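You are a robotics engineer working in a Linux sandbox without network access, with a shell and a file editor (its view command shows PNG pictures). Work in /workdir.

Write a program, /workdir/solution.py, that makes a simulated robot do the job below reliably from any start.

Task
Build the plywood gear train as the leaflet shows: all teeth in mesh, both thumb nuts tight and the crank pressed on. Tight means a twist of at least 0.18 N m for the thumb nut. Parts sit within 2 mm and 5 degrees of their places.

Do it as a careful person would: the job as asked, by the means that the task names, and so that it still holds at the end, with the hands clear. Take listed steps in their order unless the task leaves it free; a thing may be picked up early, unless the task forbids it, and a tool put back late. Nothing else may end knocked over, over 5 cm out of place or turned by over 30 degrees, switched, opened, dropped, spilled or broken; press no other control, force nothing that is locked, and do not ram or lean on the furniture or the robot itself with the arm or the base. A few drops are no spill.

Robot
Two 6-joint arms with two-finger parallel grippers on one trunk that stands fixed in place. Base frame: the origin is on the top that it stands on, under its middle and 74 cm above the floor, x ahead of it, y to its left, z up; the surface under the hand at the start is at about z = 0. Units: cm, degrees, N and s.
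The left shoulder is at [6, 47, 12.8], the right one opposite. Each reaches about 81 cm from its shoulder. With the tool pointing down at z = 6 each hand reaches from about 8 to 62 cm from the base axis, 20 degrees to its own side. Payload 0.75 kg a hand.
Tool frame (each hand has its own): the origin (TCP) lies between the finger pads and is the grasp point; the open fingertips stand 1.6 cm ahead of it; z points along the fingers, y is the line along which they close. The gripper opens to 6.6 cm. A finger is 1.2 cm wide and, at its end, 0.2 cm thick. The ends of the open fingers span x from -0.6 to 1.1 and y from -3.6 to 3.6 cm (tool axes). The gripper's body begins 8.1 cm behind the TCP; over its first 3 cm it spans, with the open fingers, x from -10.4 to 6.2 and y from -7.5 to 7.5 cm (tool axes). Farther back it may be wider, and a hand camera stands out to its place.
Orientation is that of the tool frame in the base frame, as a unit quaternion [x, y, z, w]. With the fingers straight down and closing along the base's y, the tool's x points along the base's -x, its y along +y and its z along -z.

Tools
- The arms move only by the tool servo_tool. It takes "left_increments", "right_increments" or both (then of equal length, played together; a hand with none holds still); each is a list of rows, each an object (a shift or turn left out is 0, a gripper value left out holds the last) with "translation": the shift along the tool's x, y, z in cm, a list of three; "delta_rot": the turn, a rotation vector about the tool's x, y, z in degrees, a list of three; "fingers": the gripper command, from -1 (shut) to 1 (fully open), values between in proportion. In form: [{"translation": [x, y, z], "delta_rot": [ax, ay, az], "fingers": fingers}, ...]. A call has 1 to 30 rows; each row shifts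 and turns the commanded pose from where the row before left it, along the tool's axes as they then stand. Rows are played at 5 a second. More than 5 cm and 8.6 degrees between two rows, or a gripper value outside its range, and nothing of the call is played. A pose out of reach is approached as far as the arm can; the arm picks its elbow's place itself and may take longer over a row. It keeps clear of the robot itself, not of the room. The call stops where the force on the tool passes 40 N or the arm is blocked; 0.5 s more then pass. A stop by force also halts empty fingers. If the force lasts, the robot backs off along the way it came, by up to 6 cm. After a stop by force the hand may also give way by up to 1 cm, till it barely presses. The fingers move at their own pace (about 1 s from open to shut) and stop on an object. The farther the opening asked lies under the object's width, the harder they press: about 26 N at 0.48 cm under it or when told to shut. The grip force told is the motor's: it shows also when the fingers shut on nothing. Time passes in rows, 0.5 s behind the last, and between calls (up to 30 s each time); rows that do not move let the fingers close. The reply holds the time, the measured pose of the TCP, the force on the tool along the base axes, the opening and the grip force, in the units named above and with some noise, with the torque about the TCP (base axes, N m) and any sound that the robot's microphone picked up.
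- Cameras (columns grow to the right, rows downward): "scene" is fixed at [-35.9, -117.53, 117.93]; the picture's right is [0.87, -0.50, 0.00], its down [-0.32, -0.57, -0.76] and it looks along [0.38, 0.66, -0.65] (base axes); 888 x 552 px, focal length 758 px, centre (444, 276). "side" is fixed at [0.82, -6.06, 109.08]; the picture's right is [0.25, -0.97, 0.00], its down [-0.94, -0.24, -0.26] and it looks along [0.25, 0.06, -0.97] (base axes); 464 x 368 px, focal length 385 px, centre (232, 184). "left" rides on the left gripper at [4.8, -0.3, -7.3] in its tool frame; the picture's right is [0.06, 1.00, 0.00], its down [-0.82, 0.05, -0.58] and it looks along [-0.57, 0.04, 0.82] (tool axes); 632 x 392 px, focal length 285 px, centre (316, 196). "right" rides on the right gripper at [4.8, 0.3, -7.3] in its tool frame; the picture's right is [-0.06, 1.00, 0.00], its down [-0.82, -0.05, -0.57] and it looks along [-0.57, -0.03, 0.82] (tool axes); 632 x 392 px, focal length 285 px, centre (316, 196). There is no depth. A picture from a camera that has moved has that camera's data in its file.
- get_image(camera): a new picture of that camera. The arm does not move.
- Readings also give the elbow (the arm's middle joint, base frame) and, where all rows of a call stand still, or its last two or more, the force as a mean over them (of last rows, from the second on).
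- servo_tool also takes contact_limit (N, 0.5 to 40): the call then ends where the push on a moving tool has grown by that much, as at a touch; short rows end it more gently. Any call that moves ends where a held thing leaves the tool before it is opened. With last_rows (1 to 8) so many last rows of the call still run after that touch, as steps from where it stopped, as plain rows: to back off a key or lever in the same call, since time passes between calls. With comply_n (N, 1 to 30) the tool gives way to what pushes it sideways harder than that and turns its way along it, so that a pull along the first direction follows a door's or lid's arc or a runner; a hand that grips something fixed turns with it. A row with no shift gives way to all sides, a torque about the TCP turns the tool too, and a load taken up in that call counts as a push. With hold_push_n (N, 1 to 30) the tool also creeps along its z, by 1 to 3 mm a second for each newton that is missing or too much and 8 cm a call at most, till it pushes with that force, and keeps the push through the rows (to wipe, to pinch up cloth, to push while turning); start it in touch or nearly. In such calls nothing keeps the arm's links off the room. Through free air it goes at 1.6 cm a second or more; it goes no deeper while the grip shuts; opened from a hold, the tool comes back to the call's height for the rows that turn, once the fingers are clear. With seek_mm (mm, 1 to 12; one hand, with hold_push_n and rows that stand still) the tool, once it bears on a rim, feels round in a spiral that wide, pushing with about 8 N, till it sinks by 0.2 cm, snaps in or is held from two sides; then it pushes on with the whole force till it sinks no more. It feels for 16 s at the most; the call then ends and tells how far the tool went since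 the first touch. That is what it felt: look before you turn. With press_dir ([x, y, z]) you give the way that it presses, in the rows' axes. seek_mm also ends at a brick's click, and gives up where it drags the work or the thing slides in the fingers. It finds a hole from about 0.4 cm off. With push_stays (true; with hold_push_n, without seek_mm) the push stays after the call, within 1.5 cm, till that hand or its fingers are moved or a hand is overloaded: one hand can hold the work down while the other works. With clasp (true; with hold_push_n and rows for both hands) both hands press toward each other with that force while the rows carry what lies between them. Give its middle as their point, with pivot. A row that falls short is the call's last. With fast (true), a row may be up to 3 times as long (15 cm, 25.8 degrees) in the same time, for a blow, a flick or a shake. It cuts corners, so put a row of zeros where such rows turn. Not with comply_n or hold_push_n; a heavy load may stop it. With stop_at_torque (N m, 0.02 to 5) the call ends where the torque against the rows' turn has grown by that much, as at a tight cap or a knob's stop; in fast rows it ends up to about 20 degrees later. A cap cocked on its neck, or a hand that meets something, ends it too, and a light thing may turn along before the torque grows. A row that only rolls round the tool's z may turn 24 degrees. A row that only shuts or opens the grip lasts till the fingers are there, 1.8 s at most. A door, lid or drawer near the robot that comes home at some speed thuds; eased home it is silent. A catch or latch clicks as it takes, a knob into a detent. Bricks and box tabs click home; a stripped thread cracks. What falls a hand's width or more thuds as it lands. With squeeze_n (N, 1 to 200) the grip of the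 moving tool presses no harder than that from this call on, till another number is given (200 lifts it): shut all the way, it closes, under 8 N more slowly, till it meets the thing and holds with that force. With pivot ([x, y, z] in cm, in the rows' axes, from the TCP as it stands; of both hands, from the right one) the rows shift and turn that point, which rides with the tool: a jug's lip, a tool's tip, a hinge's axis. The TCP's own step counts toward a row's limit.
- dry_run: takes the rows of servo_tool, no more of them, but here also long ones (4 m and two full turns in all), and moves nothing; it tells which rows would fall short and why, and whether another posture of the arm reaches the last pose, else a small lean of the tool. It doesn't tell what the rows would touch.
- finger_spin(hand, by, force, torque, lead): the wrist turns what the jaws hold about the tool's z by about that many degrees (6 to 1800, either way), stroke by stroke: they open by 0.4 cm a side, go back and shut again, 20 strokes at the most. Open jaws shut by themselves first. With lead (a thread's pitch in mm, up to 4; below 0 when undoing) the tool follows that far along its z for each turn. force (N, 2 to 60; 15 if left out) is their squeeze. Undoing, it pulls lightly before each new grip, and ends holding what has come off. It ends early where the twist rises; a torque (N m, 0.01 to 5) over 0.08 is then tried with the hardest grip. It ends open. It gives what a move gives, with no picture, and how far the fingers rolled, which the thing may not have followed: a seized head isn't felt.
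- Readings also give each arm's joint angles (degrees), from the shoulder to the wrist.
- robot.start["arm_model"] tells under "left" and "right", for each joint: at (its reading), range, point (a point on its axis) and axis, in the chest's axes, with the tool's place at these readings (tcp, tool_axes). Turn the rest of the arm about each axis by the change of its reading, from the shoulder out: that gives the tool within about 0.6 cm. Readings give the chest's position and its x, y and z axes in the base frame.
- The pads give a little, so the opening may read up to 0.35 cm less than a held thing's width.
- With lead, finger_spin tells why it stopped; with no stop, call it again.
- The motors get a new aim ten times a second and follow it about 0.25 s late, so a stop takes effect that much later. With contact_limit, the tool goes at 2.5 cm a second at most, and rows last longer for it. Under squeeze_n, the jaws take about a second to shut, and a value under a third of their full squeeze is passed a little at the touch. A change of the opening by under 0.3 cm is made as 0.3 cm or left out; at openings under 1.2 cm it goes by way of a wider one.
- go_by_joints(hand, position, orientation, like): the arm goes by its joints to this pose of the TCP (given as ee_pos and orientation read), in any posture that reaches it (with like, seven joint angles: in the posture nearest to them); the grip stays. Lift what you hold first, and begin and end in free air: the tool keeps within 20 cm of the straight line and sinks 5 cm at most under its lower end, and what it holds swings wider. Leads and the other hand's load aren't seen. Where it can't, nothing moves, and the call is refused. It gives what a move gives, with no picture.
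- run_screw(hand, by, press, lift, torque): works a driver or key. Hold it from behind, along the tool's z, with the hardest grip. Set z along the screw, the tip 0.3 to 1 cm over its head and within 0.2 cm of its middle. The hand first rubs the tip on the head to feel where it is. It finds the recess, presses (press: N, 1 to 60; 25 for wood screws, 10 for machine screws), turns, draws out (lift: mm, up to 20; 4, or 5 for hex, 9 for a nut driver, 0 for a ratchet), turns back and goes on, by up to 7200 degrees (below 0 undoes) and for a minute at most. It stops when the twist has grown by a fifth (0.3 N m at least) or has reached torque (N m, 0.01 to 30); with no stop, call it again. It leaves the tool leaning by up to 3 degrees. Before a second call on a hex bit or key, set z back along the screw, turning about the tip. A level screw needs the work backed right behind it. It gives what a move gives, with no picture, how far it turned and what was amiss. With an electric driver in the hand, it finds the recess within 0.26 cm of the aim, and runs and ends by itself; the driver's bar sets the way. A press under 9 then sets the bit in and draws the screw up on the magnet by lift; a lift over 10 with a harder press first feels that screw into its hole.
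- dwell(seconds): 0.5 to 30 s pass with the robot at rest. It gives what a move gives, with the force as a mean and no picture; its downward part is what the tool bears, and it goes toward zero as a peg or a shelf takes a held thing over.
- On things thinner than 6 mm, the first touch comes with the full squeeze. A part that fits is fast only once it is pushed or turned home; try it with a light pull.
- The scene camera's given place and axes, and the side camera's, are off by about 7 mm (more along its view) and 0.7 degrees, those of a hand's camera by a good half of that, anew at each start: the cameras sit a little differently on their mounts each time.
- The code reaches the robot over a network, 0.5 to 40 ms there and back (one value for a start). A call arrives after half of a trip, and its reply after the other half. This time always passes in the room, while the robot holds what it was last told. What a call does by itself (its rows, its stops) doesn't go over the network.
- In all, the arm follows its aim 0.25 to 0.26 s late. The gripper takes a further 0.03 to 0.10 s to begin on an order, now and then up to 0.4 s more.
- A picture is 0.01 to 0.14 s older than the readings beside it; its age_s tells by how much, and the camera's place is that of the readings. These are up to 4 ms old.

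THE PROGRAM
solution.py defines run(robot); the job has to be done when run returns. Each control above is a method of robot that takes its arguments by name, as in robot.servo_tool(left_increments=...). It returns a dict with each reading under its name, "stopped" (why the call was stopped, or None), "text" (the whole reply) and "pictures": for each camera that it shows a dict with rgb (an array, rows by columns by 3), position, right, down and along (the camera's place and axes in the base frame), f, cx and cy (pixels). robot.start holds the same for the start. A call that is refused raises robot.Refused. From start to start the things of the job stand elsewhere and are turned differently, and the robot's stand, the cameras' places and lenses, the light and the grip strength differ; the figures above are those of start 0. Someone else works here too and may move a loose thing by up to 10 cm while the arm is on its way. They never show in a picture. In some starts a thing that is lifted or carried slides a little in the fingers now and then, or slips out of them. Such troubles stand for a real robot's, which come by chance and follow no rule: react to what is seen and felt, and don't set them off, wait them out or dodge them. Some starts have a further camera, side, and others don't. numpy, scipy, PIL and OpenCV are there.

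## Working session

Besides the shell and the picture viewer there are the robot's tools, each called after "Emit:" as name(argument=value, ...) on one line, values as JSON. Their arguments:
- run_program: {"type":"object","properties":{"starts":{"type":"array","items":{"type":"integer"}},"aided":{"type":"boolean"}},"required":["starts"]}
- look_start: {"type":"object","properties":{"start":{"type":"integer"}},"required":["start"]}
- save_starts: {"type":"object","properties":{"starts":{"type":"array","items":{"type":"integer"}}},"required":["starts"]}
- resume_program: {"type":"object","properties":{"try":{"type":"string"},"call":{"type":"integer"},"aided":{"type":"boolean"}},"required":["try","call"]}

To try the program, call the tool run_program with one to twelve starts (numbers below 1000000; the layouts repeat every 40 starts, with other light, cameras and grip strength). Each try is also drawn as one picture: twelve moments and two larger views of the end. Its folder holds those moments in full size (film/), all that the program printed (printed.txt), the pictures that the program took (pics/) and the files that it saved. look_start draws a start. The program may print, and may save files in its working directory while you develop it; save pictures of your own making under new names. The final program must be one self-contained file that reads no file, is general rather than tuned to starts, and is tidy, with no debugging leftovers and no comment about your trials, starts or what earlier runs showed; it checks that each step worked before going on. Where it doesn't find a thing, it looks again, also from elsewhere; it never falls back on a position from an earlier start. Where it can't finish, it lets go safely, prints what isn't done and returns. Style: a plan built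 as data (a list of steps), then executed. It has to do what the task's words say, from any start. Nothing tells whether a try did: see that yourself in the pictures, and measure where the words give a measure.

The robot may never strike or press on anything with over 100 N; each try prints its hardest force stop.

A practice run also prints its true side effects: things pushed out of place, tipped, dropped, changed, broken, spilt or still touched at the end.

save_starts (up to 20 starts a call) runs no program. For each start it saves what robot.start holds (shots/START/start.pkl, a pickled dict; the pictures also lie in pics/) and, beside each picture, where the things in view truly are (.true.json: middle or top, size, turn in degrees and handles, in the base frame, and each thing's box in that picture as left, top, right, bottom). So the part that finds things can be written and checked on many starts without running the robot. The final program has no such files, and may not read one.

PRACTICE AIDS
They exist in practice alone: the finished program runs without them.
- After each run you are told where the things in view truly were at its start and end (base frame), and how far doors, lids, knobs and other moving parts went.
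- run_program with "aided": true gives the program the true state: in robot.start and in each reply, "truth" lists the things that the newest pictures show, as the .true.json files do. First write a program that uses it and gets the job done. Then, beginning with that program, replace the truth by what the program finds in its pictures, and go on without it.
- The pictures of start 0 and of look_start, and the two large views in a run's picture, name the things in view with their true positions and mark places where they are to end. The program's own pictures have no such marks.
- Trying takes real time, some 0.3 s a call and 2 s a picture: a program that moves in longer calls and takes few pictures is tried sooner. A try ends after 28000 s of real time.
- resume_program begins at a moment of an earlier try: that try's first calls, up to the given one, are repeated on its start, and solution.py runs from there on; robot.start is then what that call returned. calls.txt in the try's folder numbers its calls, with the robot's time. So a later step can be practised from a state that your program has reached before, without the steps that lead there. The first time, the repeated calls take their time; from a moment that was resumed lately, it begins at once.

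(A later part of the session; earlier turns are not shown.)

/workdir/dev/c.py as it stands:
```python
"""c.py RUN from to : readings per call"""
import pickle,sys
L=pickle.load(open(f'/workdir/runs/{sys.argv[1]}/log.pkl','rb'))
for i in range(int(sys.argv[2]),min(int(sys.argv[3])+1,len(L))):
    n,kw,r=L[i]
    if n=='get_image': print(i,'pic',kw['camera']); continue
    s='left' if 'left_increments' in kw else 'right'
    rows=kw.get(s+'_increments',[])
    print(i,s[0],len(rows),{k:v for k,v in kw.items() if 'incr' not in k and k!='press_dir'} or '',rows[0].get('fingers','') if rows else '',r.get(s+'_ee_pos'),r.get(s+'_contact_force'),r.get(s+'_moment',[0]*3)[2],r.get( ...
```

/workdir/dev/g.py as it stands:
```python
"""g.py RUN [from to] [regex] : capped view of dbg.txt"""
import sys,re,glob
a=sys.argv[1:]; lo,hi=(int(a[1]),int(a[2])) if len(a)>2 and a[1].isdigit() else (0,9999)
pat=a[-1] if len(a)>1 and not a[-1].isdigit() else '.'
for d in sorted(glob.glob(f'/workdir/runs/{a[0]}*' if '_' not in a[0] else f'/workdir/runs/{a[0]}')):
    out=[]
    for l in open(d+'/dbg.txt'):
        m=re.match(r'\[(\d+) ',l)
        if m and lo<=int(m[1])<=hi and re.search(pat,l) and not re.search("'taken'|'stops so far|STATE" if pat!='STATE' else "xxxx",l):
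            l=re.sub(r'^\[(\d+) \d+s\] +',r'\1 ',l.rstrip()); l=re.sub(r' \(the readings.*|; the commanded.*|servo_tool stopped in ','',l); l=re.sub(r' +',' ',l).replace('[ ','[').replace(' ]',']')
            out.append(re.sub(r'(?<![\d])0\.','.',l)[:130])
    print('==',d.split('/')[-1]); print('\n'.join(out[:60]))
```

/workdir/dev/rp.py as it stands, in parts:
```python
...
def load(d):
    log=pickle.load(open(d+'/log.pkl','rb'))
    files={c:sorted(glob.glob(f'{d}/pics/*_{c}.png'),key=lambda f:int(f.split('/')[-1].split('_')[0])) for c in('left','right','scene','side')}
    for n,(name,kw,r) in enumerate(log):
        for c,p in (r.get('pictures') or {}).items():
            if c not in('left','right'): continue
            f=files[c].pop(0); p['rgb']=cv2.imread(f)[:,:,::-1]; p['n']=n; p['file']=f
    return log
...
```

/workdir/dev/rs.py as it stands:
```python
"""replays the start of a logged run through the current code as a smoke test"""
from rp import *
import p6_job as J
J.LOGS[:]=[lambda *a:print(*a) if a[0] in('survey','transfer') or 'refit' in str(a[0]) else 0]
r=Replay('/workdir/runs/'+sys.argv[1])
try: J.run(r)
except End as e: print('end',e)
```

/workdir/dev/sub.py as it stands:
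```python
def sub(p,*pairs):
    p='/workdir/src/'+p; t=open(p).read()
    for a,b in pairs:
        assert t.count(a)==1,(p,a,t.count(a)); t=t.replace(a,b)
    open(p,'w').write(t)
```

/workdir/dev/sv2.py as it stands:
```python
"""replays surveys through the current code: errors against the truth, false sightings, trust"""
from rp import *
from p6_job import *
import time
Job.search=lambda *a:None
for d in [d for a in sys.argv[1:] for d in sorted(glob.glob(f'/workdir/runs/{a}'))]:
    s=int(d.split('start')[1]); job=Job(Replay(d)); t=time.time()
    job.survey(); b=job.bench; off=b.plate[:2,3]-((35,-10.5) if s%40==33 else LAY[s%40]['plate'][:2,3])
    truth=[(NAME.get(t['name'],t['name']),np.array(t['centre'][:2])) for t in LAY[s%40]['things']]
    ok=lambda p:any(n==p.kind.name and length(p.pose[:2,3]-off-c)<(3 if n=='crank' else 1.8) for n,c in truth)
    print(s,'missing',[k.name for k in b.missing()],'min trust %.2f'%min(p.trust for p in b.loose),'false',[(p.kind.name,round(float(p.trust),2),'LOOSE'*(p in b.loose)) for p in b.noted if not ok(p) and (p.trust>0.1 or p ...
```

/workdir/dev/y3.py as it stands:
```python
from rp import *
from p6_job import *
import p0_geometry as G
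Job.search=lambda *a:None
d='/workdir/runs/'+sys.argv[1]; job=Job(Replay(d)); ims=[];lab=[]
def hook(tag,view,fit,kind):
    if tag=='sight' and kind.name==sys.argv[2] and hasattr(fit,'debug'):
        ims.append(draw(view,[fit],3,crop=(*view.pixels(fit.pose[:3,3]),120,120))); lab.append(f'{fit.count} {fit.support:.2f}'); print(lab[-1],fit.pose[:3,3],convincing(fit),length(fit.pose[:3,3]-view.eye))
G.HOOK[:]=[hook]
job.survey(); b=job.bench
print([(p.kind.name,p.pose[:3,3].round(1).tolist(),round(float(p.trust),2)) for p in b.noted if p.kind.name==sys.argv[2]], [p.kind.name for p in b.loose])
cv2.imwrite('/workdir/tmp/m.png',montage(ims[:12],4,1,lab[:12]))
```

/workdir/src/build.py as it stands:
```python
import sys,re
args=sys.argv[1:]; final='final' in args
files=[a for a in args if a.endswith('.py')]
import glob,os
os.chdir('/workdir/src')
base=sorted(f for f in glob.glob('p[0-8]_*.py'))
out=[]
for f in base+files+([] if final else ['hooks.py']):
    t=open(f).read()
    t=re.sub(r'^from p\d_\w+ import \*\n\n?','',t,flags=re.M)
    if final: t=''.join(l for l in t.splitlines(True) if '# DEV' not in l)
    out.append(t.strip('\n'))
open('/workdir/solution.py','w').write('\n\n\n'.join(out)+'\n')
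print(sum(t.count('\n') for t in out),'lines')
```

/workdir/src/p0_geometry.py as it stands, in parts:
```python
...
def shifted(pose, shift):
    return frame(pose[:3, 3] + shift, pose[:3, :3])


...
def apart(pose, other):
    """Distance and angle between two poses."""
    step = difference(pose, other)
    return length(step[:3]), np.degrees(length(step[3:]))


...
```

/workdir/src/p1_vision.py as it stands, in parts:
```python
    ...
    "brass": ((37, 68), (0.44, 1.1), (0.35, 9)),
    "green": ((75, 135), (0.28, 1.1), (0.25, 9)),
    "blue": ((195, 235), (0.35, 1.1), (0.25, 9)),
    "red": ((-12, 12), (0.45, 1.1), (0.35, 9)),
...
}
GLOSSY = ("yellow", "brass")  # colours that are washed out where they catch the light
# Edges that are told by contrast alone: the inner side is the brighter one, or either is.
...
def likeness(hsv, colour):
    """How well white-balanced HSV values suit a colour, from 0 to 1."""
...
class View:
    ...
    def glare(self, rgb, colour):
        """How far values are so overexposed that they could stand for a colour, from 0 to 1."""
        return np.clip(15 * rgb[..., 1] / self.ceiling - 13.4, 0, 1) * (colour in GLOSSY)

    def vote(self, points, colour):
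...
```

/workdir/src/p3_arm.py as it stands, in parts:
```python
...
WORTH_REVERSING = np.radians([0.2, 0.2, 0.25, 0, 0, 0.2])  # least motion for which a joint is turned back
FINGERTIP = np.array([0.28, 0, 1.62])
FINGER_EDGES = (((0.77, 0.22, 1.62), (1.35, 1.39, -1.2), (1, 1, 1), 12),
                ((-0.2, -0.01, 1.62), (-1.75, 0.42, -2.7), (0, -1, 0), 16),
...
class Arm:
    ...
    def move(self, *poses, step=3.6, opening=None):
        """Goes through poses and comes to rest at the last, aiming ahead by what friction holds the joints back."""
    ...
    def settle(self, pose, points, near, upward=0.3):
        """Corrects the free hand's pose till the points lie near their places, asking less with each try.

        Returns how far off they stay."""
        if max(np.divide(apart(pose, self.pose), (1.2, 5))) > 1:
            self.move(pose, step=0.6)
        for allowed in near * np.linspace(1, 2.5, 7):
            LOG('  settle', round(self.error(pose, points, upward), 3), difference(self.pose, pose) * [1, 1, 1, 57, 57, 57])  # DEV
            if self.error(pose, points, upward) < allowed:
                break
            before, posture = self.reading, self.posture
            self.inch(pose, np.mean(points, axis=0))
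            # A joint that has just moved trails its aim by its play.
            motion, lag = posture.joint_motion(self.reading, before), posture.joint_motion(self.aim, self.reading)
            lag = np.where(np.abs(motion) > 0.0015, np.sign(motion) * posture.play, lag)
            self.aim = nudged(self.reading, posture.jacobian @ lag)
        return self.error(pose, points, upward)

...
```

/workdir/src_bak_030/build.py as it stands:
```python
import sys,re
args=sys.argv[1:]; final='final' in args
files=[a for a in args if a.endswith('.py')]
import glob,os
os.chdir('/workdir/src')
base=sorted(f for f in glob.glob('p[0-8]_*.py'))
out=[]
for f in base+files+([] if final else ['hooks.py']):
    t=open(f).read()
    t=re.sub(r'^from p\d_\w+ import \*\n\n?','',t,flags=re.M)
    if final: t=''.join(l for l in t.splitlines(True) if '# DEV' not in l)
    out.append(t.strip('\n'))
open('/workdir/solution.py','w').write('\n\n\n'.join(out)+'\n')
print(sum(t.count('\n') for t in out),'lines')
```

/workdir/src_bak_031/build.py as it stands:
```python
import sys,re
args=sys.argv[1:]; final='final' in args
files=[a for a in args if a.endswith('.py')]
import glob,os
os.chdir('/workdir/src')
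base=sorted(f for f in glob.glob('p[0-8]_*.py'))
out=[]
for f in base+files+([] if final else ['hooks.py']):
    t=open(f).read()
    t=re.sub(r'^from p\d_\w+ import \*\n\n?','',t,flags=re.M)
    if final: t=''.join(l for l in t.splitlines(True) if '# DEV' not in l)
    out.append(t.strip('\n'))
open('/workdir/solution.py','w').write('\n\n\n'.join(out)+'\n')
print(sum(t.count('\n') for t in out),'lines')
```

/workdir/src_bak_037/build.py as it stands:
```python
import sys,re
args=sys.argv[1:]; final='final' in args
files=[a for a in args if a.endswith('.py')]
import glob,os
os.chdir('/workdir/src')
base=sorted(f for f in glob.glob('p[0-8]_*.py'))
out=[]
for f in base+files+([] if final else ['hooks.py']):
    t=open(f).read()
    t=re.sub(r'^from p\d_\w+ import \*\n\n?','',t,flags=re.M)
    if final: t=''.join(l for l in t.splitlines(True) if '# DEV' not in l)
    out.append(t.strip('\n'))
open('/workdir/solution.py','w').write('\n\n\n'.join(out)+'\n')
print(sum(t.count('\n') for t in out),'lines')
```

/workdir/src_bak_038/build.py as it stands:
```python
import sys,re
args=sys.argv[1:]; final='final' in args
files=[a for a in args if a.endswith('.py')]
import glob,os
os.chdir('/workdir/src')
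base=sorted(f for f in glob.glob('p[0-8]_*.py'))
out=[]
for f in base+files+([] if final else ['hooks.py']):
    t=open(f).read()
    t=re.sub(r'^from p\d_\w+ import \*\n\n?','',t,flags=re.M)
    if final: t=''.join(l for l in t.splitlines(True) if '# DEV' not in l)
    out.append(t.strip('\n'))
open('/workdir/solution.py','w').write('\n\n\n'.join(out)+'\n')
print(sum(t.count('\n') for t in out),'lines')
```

View /workdir/tmp/m.png

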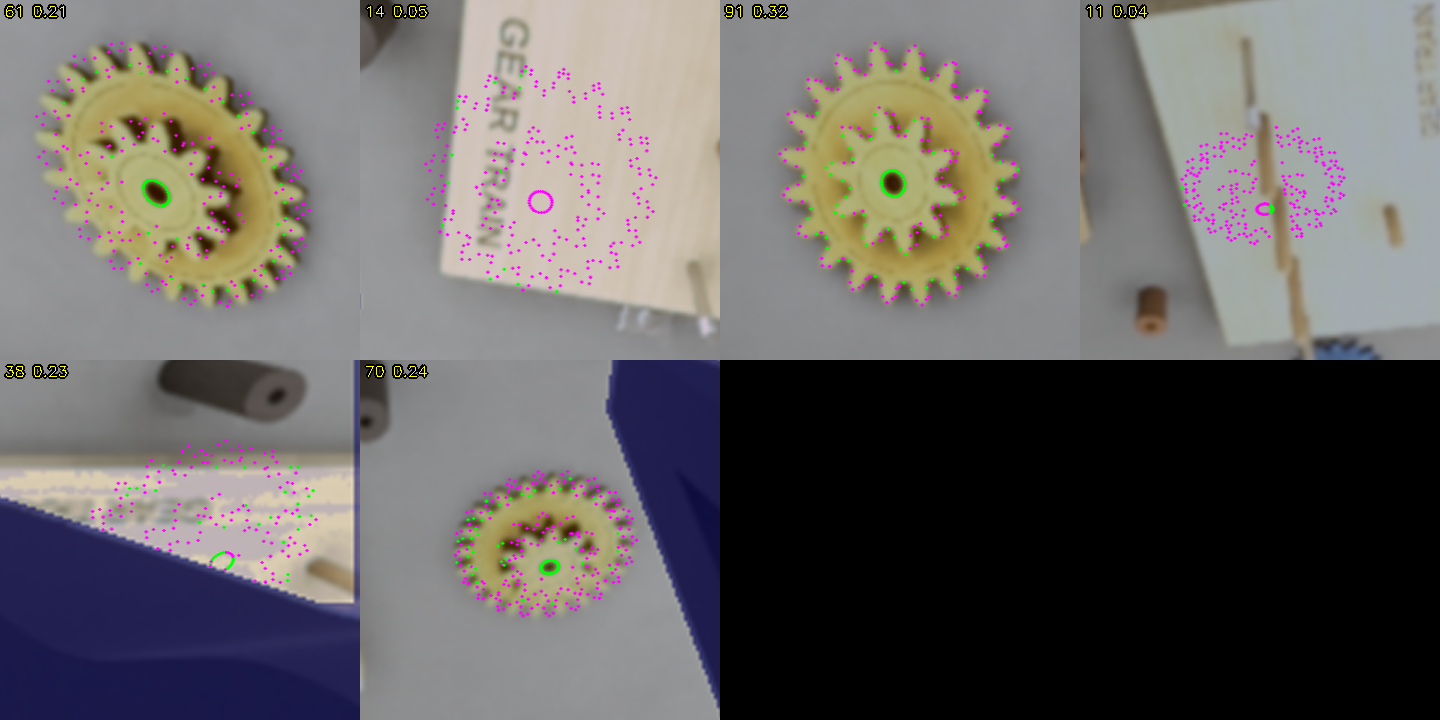

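```bash
cd /workdir/dev; python - <<'E'
import pickle,numpy as np
np.set_printoptions(precision=2,suppress=True,linewidth=200)
o=pickle.load(open('y2.pkl','rb'))
for n in ('yellow','green','red','blue'):
    r=sorted([x for x in o if x[2]==n],key=lambda x:x[5][1])[:6]
    for x in r: print(n,x[0],x[1],x[3].round(),x[4],x[5])
E
```

```text
yellow 168 right [201. 189. 168.] [248.  223.5 119.5] [53.36  0.41  1.24]
yellow 34 left [198. 187. 172.] [255.  234.  122.5] [50.64  0.47  1.35]
yellow 34 left [198. 187. 172.] [255.  239.5 125.5] [50.7   0.48  1.36]
yellow 168 left [187. 160. 134.] [242.  191.5  85.5] [50.59  0.48  1.3 ]
yellow 168 left [187. 160. 134.] [237.  183.5  78.5] [50.32  0.53  1.26]
yellow 34 left [198. 187. 172.] [250.5 219.5 104.5] [50.91  0.53  1.26]
green 167 left [133. 125. 109.] [113.  147.5  82.5] [106.53   0.36   1.16]
green 151 left [180. 183. 176.] [132.5 187.  113.5] [103.54   0.36   1.  ]
green 151 left [180. 183. 176.] [142.5 182.5 122.5] [104.64   0.37   1.05]
green 44 left [146. 142. 134.] [112.  147.5  87.5] [104.22   0.38   1.04]
green 127 left [120. 119. 117.] [ 82.5 117.   70.5] [105.98   0.38   0.99]
green 47 left [143. 133. 123.] [112.  142.5  83. ] [106.12   0.38   1.06]
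red 34 right [214. 201. 183.] [253.  119.   98.5] [4.33 0.53 1.18]
red 34 right [214. 201. 183.] [254.  115.5  97. ] [4.46 0.54 1.19]
red 55 right [193. 192. 183.] [237.5 112.5  99.5] [4.19 0.56 1.23]
red 151 right [215. 225. 220.] [252.  124.5 111.5] [3.97 0.57 1.17]
red 65 right [176. 168. 159.] [218.5  95.   83. ] [3.8  0.58 1.24]
red 40 right [155. 156. 146.] [192.5  88.   75.5] [4.12 0.58 1.25]
blue 182 left [162. 155. 146.] [104.5 121.  135. ] [217.31   0.36   0.96]
blue 42 left [191. 190. 181.] [100.5 139.  188.5] [216.35   0.52   1.03]
blue 34 left [198. 187. 172.] [112.  147.5 195. ] [216.63   0.52   1.12]
blue 34 left [198. 187. 172.] [110.  144.5 187. ] [216.49   0.53   1.1 ]
blue 30 left [174. 167. 162.] [ 91.  127.5 178.5] [216.7    0.53   1.11]
blue 53 left [184. 169. 154.] [ 94.  117.5 160.5] [217.25   0.53   1.01]
```

```bash
cd /workdir/dev; python - <<'E'
from sub import sub
sub('p1_vision.py' if False else '/workdir/src/p1_vision.py',
('''    "green": ((75, 135), (0.28, 1.1), (0.25, 9)),
''','''    "sheen": ((45, 68), (0.28, 1.1), (1.0, 9)),
    "green": ((75, 135), (0.26, 1.1), (0.25, 9)),
'''),
('''GLOSSY = ("yellow", "brass")  # colours that are washed out where they catch the light''','''GLOSSY = ("yellow", "brass")  # colours that pale to a sheen, or to white, where they catch the light'''),
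('''        """How far values are so overexposed that they could stand for a colour, from 0 to 1."""
        return np.clip(15 * rgb[..., 1] / self.ceiling - 13.4, 0, 1) * (colour in GLOSSY)
''','''        """How well values suit a colour that catches the light, from 0 to 1."""
        if colour not in GLOSSY:
            return np.zeros(rgb.shape[:-1], np.float32)
        overexposed = np.clip(15 * rgb[..., 1] / self.ceiling - 13.4, 0, 1)
        return np.maximum(overexposed, likeness(cv2.cvtColor(rgb, cv2.COLOR_RGB2HSV), "sheen"))
'''))
E
cat sub.py; python y3.py 043_start168 'yellow gear'
```

```text
def sub(p,*pairs):
    p='/workdir/src/'+p; t=open(p).read()
    for a,b in pairs:
        assert t.count(a)==1,(p,a,t.count(a)); t=t.replace(a,b)
    open(p,'w').write(t)
61 0.21 [ 9.2  16.76 -0.34] False 40.139886174448215
14 0.05 [23.27  1.4   1.8 ] False 34.382712620203264
91 0.32 [ 9.44 16.84 -0.08] False 35.67388036801994
11 0.04 [30.67  8.9   1.81] False 48.547138686502265
38 0.23 [23.03  6.74  1.76] False 47.32506033458882
70 0.24 [ 9.36 16.96 -0.05] False 43.96628075732086
[] ['bridge', 'thumb nut', 'pillar', 'crank', 'pillar', 'short spacer', 'thumb nut', 'blue gear', 'red gear', 'tall spacer', 'green gear']Traceback (most recent call last):
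  File "<stdin>", line 2, in <module>
  File "/workdir/dev/sub.py", line 2, in sub
    p='/workdir/src/'+p; t=open(p).read()
                           ~~~~^^^
FileNotFoundError: [Errno 2] No such file or directory: '/workdir/src//workdir/src/p1_vision.py'
```

```bash
cd /workdir/dev; python - <<'E'
from sub import sub
sub('p1_vision.py',
('''    "green": ((75, 135), (0.28, 1.1), (0.25, 9)),
''','''    "sheen": ((45, 68), (0.28, 1.1), (1.0, 9)),
    "green": ((75, 135), (0.26, 1.1), (0.25, 9)),
'''),
('''GLOSSY = ("yellow", "brass")  # colours that are washed out where they catch the light''','''GLOSSY = ("yellow", "brass")  # colours that pale to a sheen, or to white, where they catch the light'''),
('''        """How far values are so overexposed that they could stand for a colour, from 0 to 1."""
        return np.clip(15 * rgb[..., 1] / self.ceiling - 13.4, 0, 1) * (colour in GLOSSY)
''','''        """How well values suit a colour that catches the light, from 0 to 1."""
        if colour not in GLOSSY:
            return np.zeros(rgb.shape[:-1], np.float32)
        overexposed = np.clip(15 * rgb[..., 1] / self.ceiling - 13.4, 0, 1)
        return np.maximum(overexposed, likeness(cv2.cvtColor(rgb, cv2.COLOR_RGB2HSV), "sheen"))
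'''))
E
python y3.py 043_start168 'yellow gear'; python sv2.py '043_*'
```

```text
213 0.73 [ 9.34 16.83 -0.11] True 39.86981446176757
213 0.73 [ 9.34 16.83 -0.1 ] True 39.85787626851465
14 0.05 [23.27  1.4   1.8 ] False 34.38253823815234
207 0.73 [ 9.45 16.8  -0.23] True 35.82661550945836
207 0.73 [ 9.45 16.8  -0.23] True 35.82645373182322
11 0.04 [30.67  8.9   1.81] False 48.547138686502265
38 0.23 [23.02  6.75  1.76] False 47.328924719079
177 0.61 [ 9.39 16.99 -0.08] True 44.00980565771526
[('yellow gear', [9.3, 16.8, -0.1], 0.33), ('yellow gear', [9.3, 16.8, -0.1], 0.33), ('yellow gear', [9.5, 16.8, -0.2], 0.37), ('yellow gear', [9.5, 16.8, -0.2], 0.37), ('yellow gear', [9.4, 17.0, -0.1], 0.17)] ['bridge', 'thumb nut', 'pillar', 'crank', 'pillar', 'short spacer', 'thumb nut', 'yellow gear', 'blue gear', 'red gear', 'tall spacer', 'green gear']
100 missing [] min trust 0.33 false [] 16s
106 missing [] min trust 0.23 false [('tall spacer', 0.17, ''), ('thumb nut', 0.23, ''), ('crank', 0.35, ''), ('crank', 0.37, 'LOOSE')] 13s
127 missing [] min trust 0.22 false [] 13s
128 missing [] min trust 0.25 false [] 14s
147 missing [] min trust 0.28 false [] 13s
151 missing [] min trust 0.33 false [('short spacer', 0.33, ''), ('short spacer', 0.35, ''), ('thumb nut', 0.15, '')] 27s
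167 missing [] min trust 0.21 false [] 12s
168 missing [] min trust 0.33 false [('thumb nut', 0.15, '')] 24s
182 missing [] min trust 0.35 false [('short spacer', 0.15, '')] 12s
184 missing [] min trust 0.32 false [('yellow gear', 0.35, ''), ('yellow gear', 0.35, ''), ('blue gear', 0.19, ''), ('short spacer', 0.19, ''), ('yellow gear', 0.41, 'LOOSE'), ('yellow gear', 0.41, ''), ('green gear', 0.19, ''), ('blue gear', 0.23, ''), ('short spacer', 0.4, ''), ('green gear', 0.32, 'LOOSE'), ('blue gear', 0.46, 'LOOSE'), ('bridge', 0.16, ''), ('crank', 0.11, ''), ('short spacer', 0.51, ''), ('tall spacer', 0.45, ''), ('pillar', 0.3, ''), ('bridge', 0.31, ''), ('thumb nut', 0.46, ''), ('thumb nut', 0.4, ''), ('crank', 0.31, ''), ('short spacer', 0.46, ''), ('tall spacer', 0.43, ''), ('yellow gear', 0.18, ''), ('yellow gear', 0.18, ''), ('blue gear', 0.38, ''), ('short spacer', 0.23, ''), ('pillar', 0.59, 'LOOSE'), ('pillar', 0.5, ''), ('red gear', 0.26, ''), ('thumb nut', 0.49, ''), ('crank', 0.26, ''), ('short spacer', 0.39, ''), ('pillar', 0.57, 'LOOSE'), ('red gear', 0.38, 'LOOSE'), ('bridge', 0.19, ''), ('thumb nut', 0.4, ''), ('bridge', 0.32, ''), ('thumb nut', 0.55, 'LOOSE'), ('crank', 0.37, ''), ('short spacer', 0.52, ''), ('tall spacer', 0.54, 'LOOSE'), ('bridge', 0.38, 'LOOSE'), ('short spacer', 0.55, 'LOOSE'), ('tall spacer', 0.51, ''), ('pillar', 0.56, ''), ('red gear', 0.22, ''), ('bridge', 0.23, ''), ('thumb nut', 0.45, 'LOOSE'), ('thumb nut', 0.48, ''), ('crank', 0.5, 'LOOSE')] 12s
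47 missing [] min trust 0.21 false [] 12s
58 missing ['pillar'] min trust 0.32 false [('short spacer', 0.29, '')] 12s
```

```bash
cd /workdir/dev; python g.py 043_start47 425 475 | cut -c1-170; python c.py 043_start47 452 458 | cut -c1-250
```

```text
== 043_start47
425 settle .359 [-.07 -.04 -.38 -.6 .01 -.45]
426 settle .161 [-.05 .06 .16 .2 -.39 .03]
429 stroke .76 .11 .1 149 2.71 26.8 False
431 settle .209 [.03 -.06 .22 -.14 -.02 .]
432 settle .244 [-.05 .09 .24 .3 .06 .82]
433 settle .134 [.11 .03 .03 .21 -.39 -.24]
436 STOPPED row 20 (right hand): the torque grew by the amount asked
436 stroke .52 -.25 .09 63 2.67 26.6 True
438 settle .079 [.04 -.02 -.07 -.34 .02 .]
441 twist .31 -145.1 2.67
442 twist .33 -141.0 2.67
443 twist .35 -137.0 2.67
444 twist .43 -133.3 2.67
445 twist .49 -129.3 2.71
445 twisted .33 .09964327434352162
448 locate 604 .87 [.01 -.01 -.1 -.12 -.09 .38] [-.14 -.47 .26 -.55 2.65]
448 inspect 84 .88 [.03 .01 .04 -.15 .18 4.14]
448 transfer crank 0 [13.5 -25.9 .9] right -30 4.7 8.1 False
451 refit 0 157 .91 [-.48 .48 .31 -.27 -.1 .13] [13.03 -25.45 1.22]
453 refit 0 130 .74 [-.04 .22 .04 1.78 -.1 -.79] [12.99 -25.22 1.26]
453 settle .379 [.09 -.35 -.08 .03 -.36 1.55]
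454 settle .323 [.11 -.3 -.08 .29 -.14 .71]
455 settle .223 [.06 -.22 -.04 -.15 .48 -1.1]
456 STOPPED row 2 (right hand): the force on the tool passed its limit at 42 N
456 TROUBLE the right arm was stopped: stopped in row 2 (right hand): the force on the tool passed its limit at 42 N
462 locate 322 .7 [-.37 .12 .31 -. .82 -.22] [-.84]
462 transfer crank 0 [12.9 -25.1 .8] right -30 4.7 8.9 False
464 refit 0 140 .8 [.09 -.22 .42 -1.93 -.6 2.07] [13.01 -25.37 1.21]
466 refit 0 136 .72 [. .2 .15 2.35 .54 -.89] [13.01 -25.17 1.35]
466 settle .33 [.03 -.31 -.14 .06 -.22 .7]
467 settle .263 [-. -.25 -.12 -.2 .36 -.09]
468 settle .127 [-.07 .09 -.09 .11 -.28 .3]
469 closed 4.55 4.7
473 hold 80 .59 [.12 .03 -.09 -1.2 4.16 .31]
452 r 6   [14.37, -26.94, 1.9] [0.4, -7.3, 16.3] -0.37 6.07 0.1  
453 pic right
454 r 2   [14.38, -26.87, 1.9] [-1.4, -12.8, 20.3] -0.26 6.01 0.0  
455 r 2   [14.33, -26.79, 1.93] [3.6, -18.2, 20.5] -0.47 5.97 0.0  
456 r 2   [14.33, -26.7, 1.95] [-1.0, 1.9, 1.5] -0.08 6.2 0.0 e commanded pose is now the measured one 
457 r 3   [14.37, -26.71, 1.93] [2.4, 0.9, -1.6] 0.13 5.87 0.1  
458 r 1  1.0 [14.22, -26.79, 1.93] [0.2, -3.5, 3.2] -0.07 6.5 0.1  
```

```bash
cd /workdir/dev; cat > f1.py <<'E'
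import pickle,glob,re,sys,numpy as np
np.set_printoptions(precision=1,suppress=True,linewidth=200)
rows=[]
for d in [d for a in sys.argv[1:] for d in sorted(glob.glob(f'/workdir/runs/{a}'))]:
    log=pickle.load(open(d+'/log.pkl','rb')); last=''
    for l in open(d+'/dbg.txt'):
        m=re.match(r'\[(\d+) \d+s\] +(\w+) (.*)',l)
        if not m: continue
        if m[2]=='transfer': last=m[3]
        if m[2]=='closed':
            n=int(m[1])-1
            while log[n][0]!='servo_tool': n-=1
            side='left' if 'left_increments' in log[n][1] else 'right'
            rows.append((np.array(log[n][2][side+'_contact_force']),d.split('/')[-1],n,last))
f=np.array([r[0] for r in rows]); print(len(f),np.percentile(f[:,2],[0,5,25,50,75,90,95,99,100]),np.percentile(np.linalg.norm(f,axis=1),[50,90,95,99,100]))
for r in sorted(rows,key=lambda r:-r[0][2])[:22]: print(*r)
E
python f1.py '043_*' '037_*' '031_*'
```

```text
515 [-6.  -4.4 -2.7 -0.5  2.8  3.8  4.8  9.9 17.4] [ 6.7 12.4 13.7 16.9 24.7]
[  8.  -15.6  17.4] 043_start167 447 crank 0 [ 13.4 -26.2   0.8] right -30 4.7 9.1 False
[-0.2  0.5 16.3] 043_start184 447 crank 1 [  8.  -12.3   0. ] right 0 2.4 3.5 True
[-2.4 -0.4 11.7] 037_start55 136 red gear 1 [  1.4 -29.9  -0.1] right -12 2.2 4.0 True
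[-2.5 -1.2 10.6] 043_start127 29 short spacer 1 [45.1 17.1 -0.2] left 10 2.0 2.9 True
[-3.7  1.7 10.2] 043_start167 29 short spacer 1 [45.  17.  -0.2] left 10 2.0 2.9 True
[-2.1  3.8 10. ] 037_start48 456 crank 1 [8.1 9.  0. ] left 0 2.4 8.8 True
[0.4 0.4 9.5] 031_start39 139 red gear 1 [ 20.9 -16.1  -0.1] right 0 2.2 0.6 True
[-0.5 -1.1  9.3] 031_start41 458 crank 1 [14.1 15.2  0. ] left 0 2.4 4.9 True
[1.7 0.8 8.4] 037_start65 115 green gear 1 [48.9 27.4 -0.2] left 0 4.55 0.8 True
[  1.3 -11.1   8. ] 043_start182 439 crank 0 [  8.1 -14.8   1.2] right 40 4.7 6.8 False
[0.2 1.3 7.8] 043_start182 81 yellow gear 1 [30.7 32.2 -0.1] left 0 4.55 0.8 True
[-2.7  2.4  7.8] 031_start42 150 red gear 1 [ 28.2 -45.3   0. ] right 0 2.2 0.3 True
[1.5 3.3 7.5] 037_start65 447 crank 1 [10.8  8.9  0. ] left 0 2.4 3.5 True
[-0.7 -0.8  7.5] 031_start38 154 red gear 1 [ 24.2 -20.4   0.1] right 0 2.2 0.6 True
[-0.9  1.7  6.9] 043_start184 436 crank 0 [ 14.2 -19.3   1. ] right -22 4.7 8.4 False
[-0.7  5.9  6.9] 031_start44 122 green gear 1 [ 4.7 27.1 -0.3] left 0 4.55 0.3 True
[0.8 2.5 6.5] 043_start100 428 crank 0 [ 20.7 -22.2   1. ] right -30 4.7 6.5 False
[0.  2.6 6.4] 043_start147 154 red gear 1 [14.3 -6.4 -0.1] right 0 2.2 1.6 True
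[-8.8 -3.3  6.4] 031_start40 433 crank 0 [ 47.1 -29.5   1. ] right -30 4.7 7.6 False
[ 2.6 -1.8  6. ] 043_start47 27 short spacer 1 [45.2 17.1 -0.2] left 10 2.0 2.9 True
[-7.6  6.9  5.5] 043_start184 141 green gear 1 [42.4 20.2 -0.2] left 10 4.55 2.0 True
[-2.  -0.9  5.5] 037_start54 151 red gear 1 [ 42.5 -24.   -0.1] right 0 2.2 1.3 True
```

```bash
cd /workdir/dev; python - <<'E'
from sub import sub
sub('p3_arm.py',
('''        Returns how far off they stay."""
        if max(np.divide(apart(pose, self.pose), (1.2, 5))) > 1:
            self.move(pose, step=0.6)
        for allowed in near * np.linspace(1, 2.5, 7):
''','''        Fingertips that are felt to bear on something stay higher. Returns how far off the points stay."""
        if max(np.divide(apart(pose, self.pose), (1.2, 5))) > 1:
            self.move(pose, step=0.6)
        for allowed in near * np.linspace(1, 2.5, 7):
            if self.force[2] > BEARING:
                pose = shifted(pose, Z * (np.clip((self.pose - pose)[2, 3], 0, 0.15) + 0.08))
'''),
('''FINGERTIP = np.array([0.28, 0, 1.62])
''','''BEARING = 9  # an upward force beyond what the joints' friction feigns
FINGERTIP = np.array([0.28, 0, 1.62])
'''))
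E
python g.py 043_start151 262 300 | cut -c1-170 | head -60
```

```text
== 043_start151
262 sink .54 [.18 .13] [3.4 3.3 2.9]
263 sink .52 [.18 .13] [2.3 3.7 10.9]
264 hold 241 .92 [. -. -. -.03 .41 .04]
264 locate 169 .7 [-.01 -. -.01 .07 .12 .15] [-.48]
264 level .9 5.92
264 RETRY mount the bridge on the studs
267 hold 247 .94 [. . . -.06 -.14 .01]
267 locate 171 .68 [.02 -.03 .02 .06 .07 .1] [.2]
269 hold 247 .94 [-. -. . -.01 -.01 -.]
269 locate 180 .71 [.01 -.02 -.02 .02 .19 .09] [.43 -.22]
269 settle .393 [.2 .06 .98 .55 -.6 .07]
270 settle .167 [.11 .1 .19 .14 .11 .07]
271 settle .216 [.13 .12 .28 .55 -.12 .06]
272 settle .106 [.05 -.02 .16 .47 -.04 -.1]
273 sink .14 [-.06 -.04] [-3.5 -3.9 .6]
274 sink -.44 [-.04 -.12] [-1.9 -2.8 3.3]
275 hold 231 .88 [.02 -. -.03 .05 .49 -.05]
275 locate 175 .71 [-.02 .04 -.03 .03 -.18 .08] [-.44 .34 -.15]
275 level .9 4.97
277 sink -.14 [.01 -.05] [6.7 12.6 .6]
280 inspect 190 .99 [.02 -.04 .11 -.57 .03 -.24]
280 transfer thumb nut 1 [32.9 -33.4 -.] right 0 2.75 .4 False
282 locate 191 .82 [-.1 -.12 -.06 -.05 .11 -.4] [-.51]
282 refit 1 89 .93 [.03 .07 .05 -.09 .17 -6.] [32.9 -33.37 .04]
284 refit 1 94 .98 [.07 .07 -.01 -.45 .27 14.34] [32.97 -33.3 .03]
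285 settle .336 [-.29 -.11 -.19 -.45 .28 -.02]
286 settle .2 [-.17 -.05 -.12 -.13 .24 .14]
287 settle .13 [-.09 -.05 -.11 -.13 .24 .14]
288 closed 2.64 2.75
290 STOPPED row 18 (right hand): the held thing left the tool
290 TROUBLE the right arm was stopped: stopped in row 18 (right hand): the held thing left the tool
296 locate 477 .77 [.01 -.03 . .07 .02 -.02] [4.84 -.16 .12]
296 transfer thumb nut 1 [20. -.5 .] left 0 2.75 .7 True
299 locate 418 .8 [. -.09 -.02 .05 .26 .13] [-.24 -.36 .47]
299 refit 1 94 .98 [-.03 . -.03 -.27 -.22 -4.95] [19.99 -.46 .01]
```

```bash
cd /workdir; python src/build.py; (cd dev; python rs.py 043_start168 2>&1 | tail -3 | cut -c1-200); rm -rf src_bak_038; cp -r src src_bak_044
```

```text
1974 lines
survey [29.97  9.75] [('bridge', [40.9, -0.5, 1.4], 0.37), ('thumb nut', [22.1, -12.0, 0.3], 0.66), ('pillar', [16.3, 5.9, -0.1], 0.59), ('crank', [34.1, -8.9, 1.2], 0.47), ('pillar', [18.7, -31.8, -0
transfer short spacer 1 [12.9  0.9 -0.2] left 0 2.0 2.3 True
end 37
```

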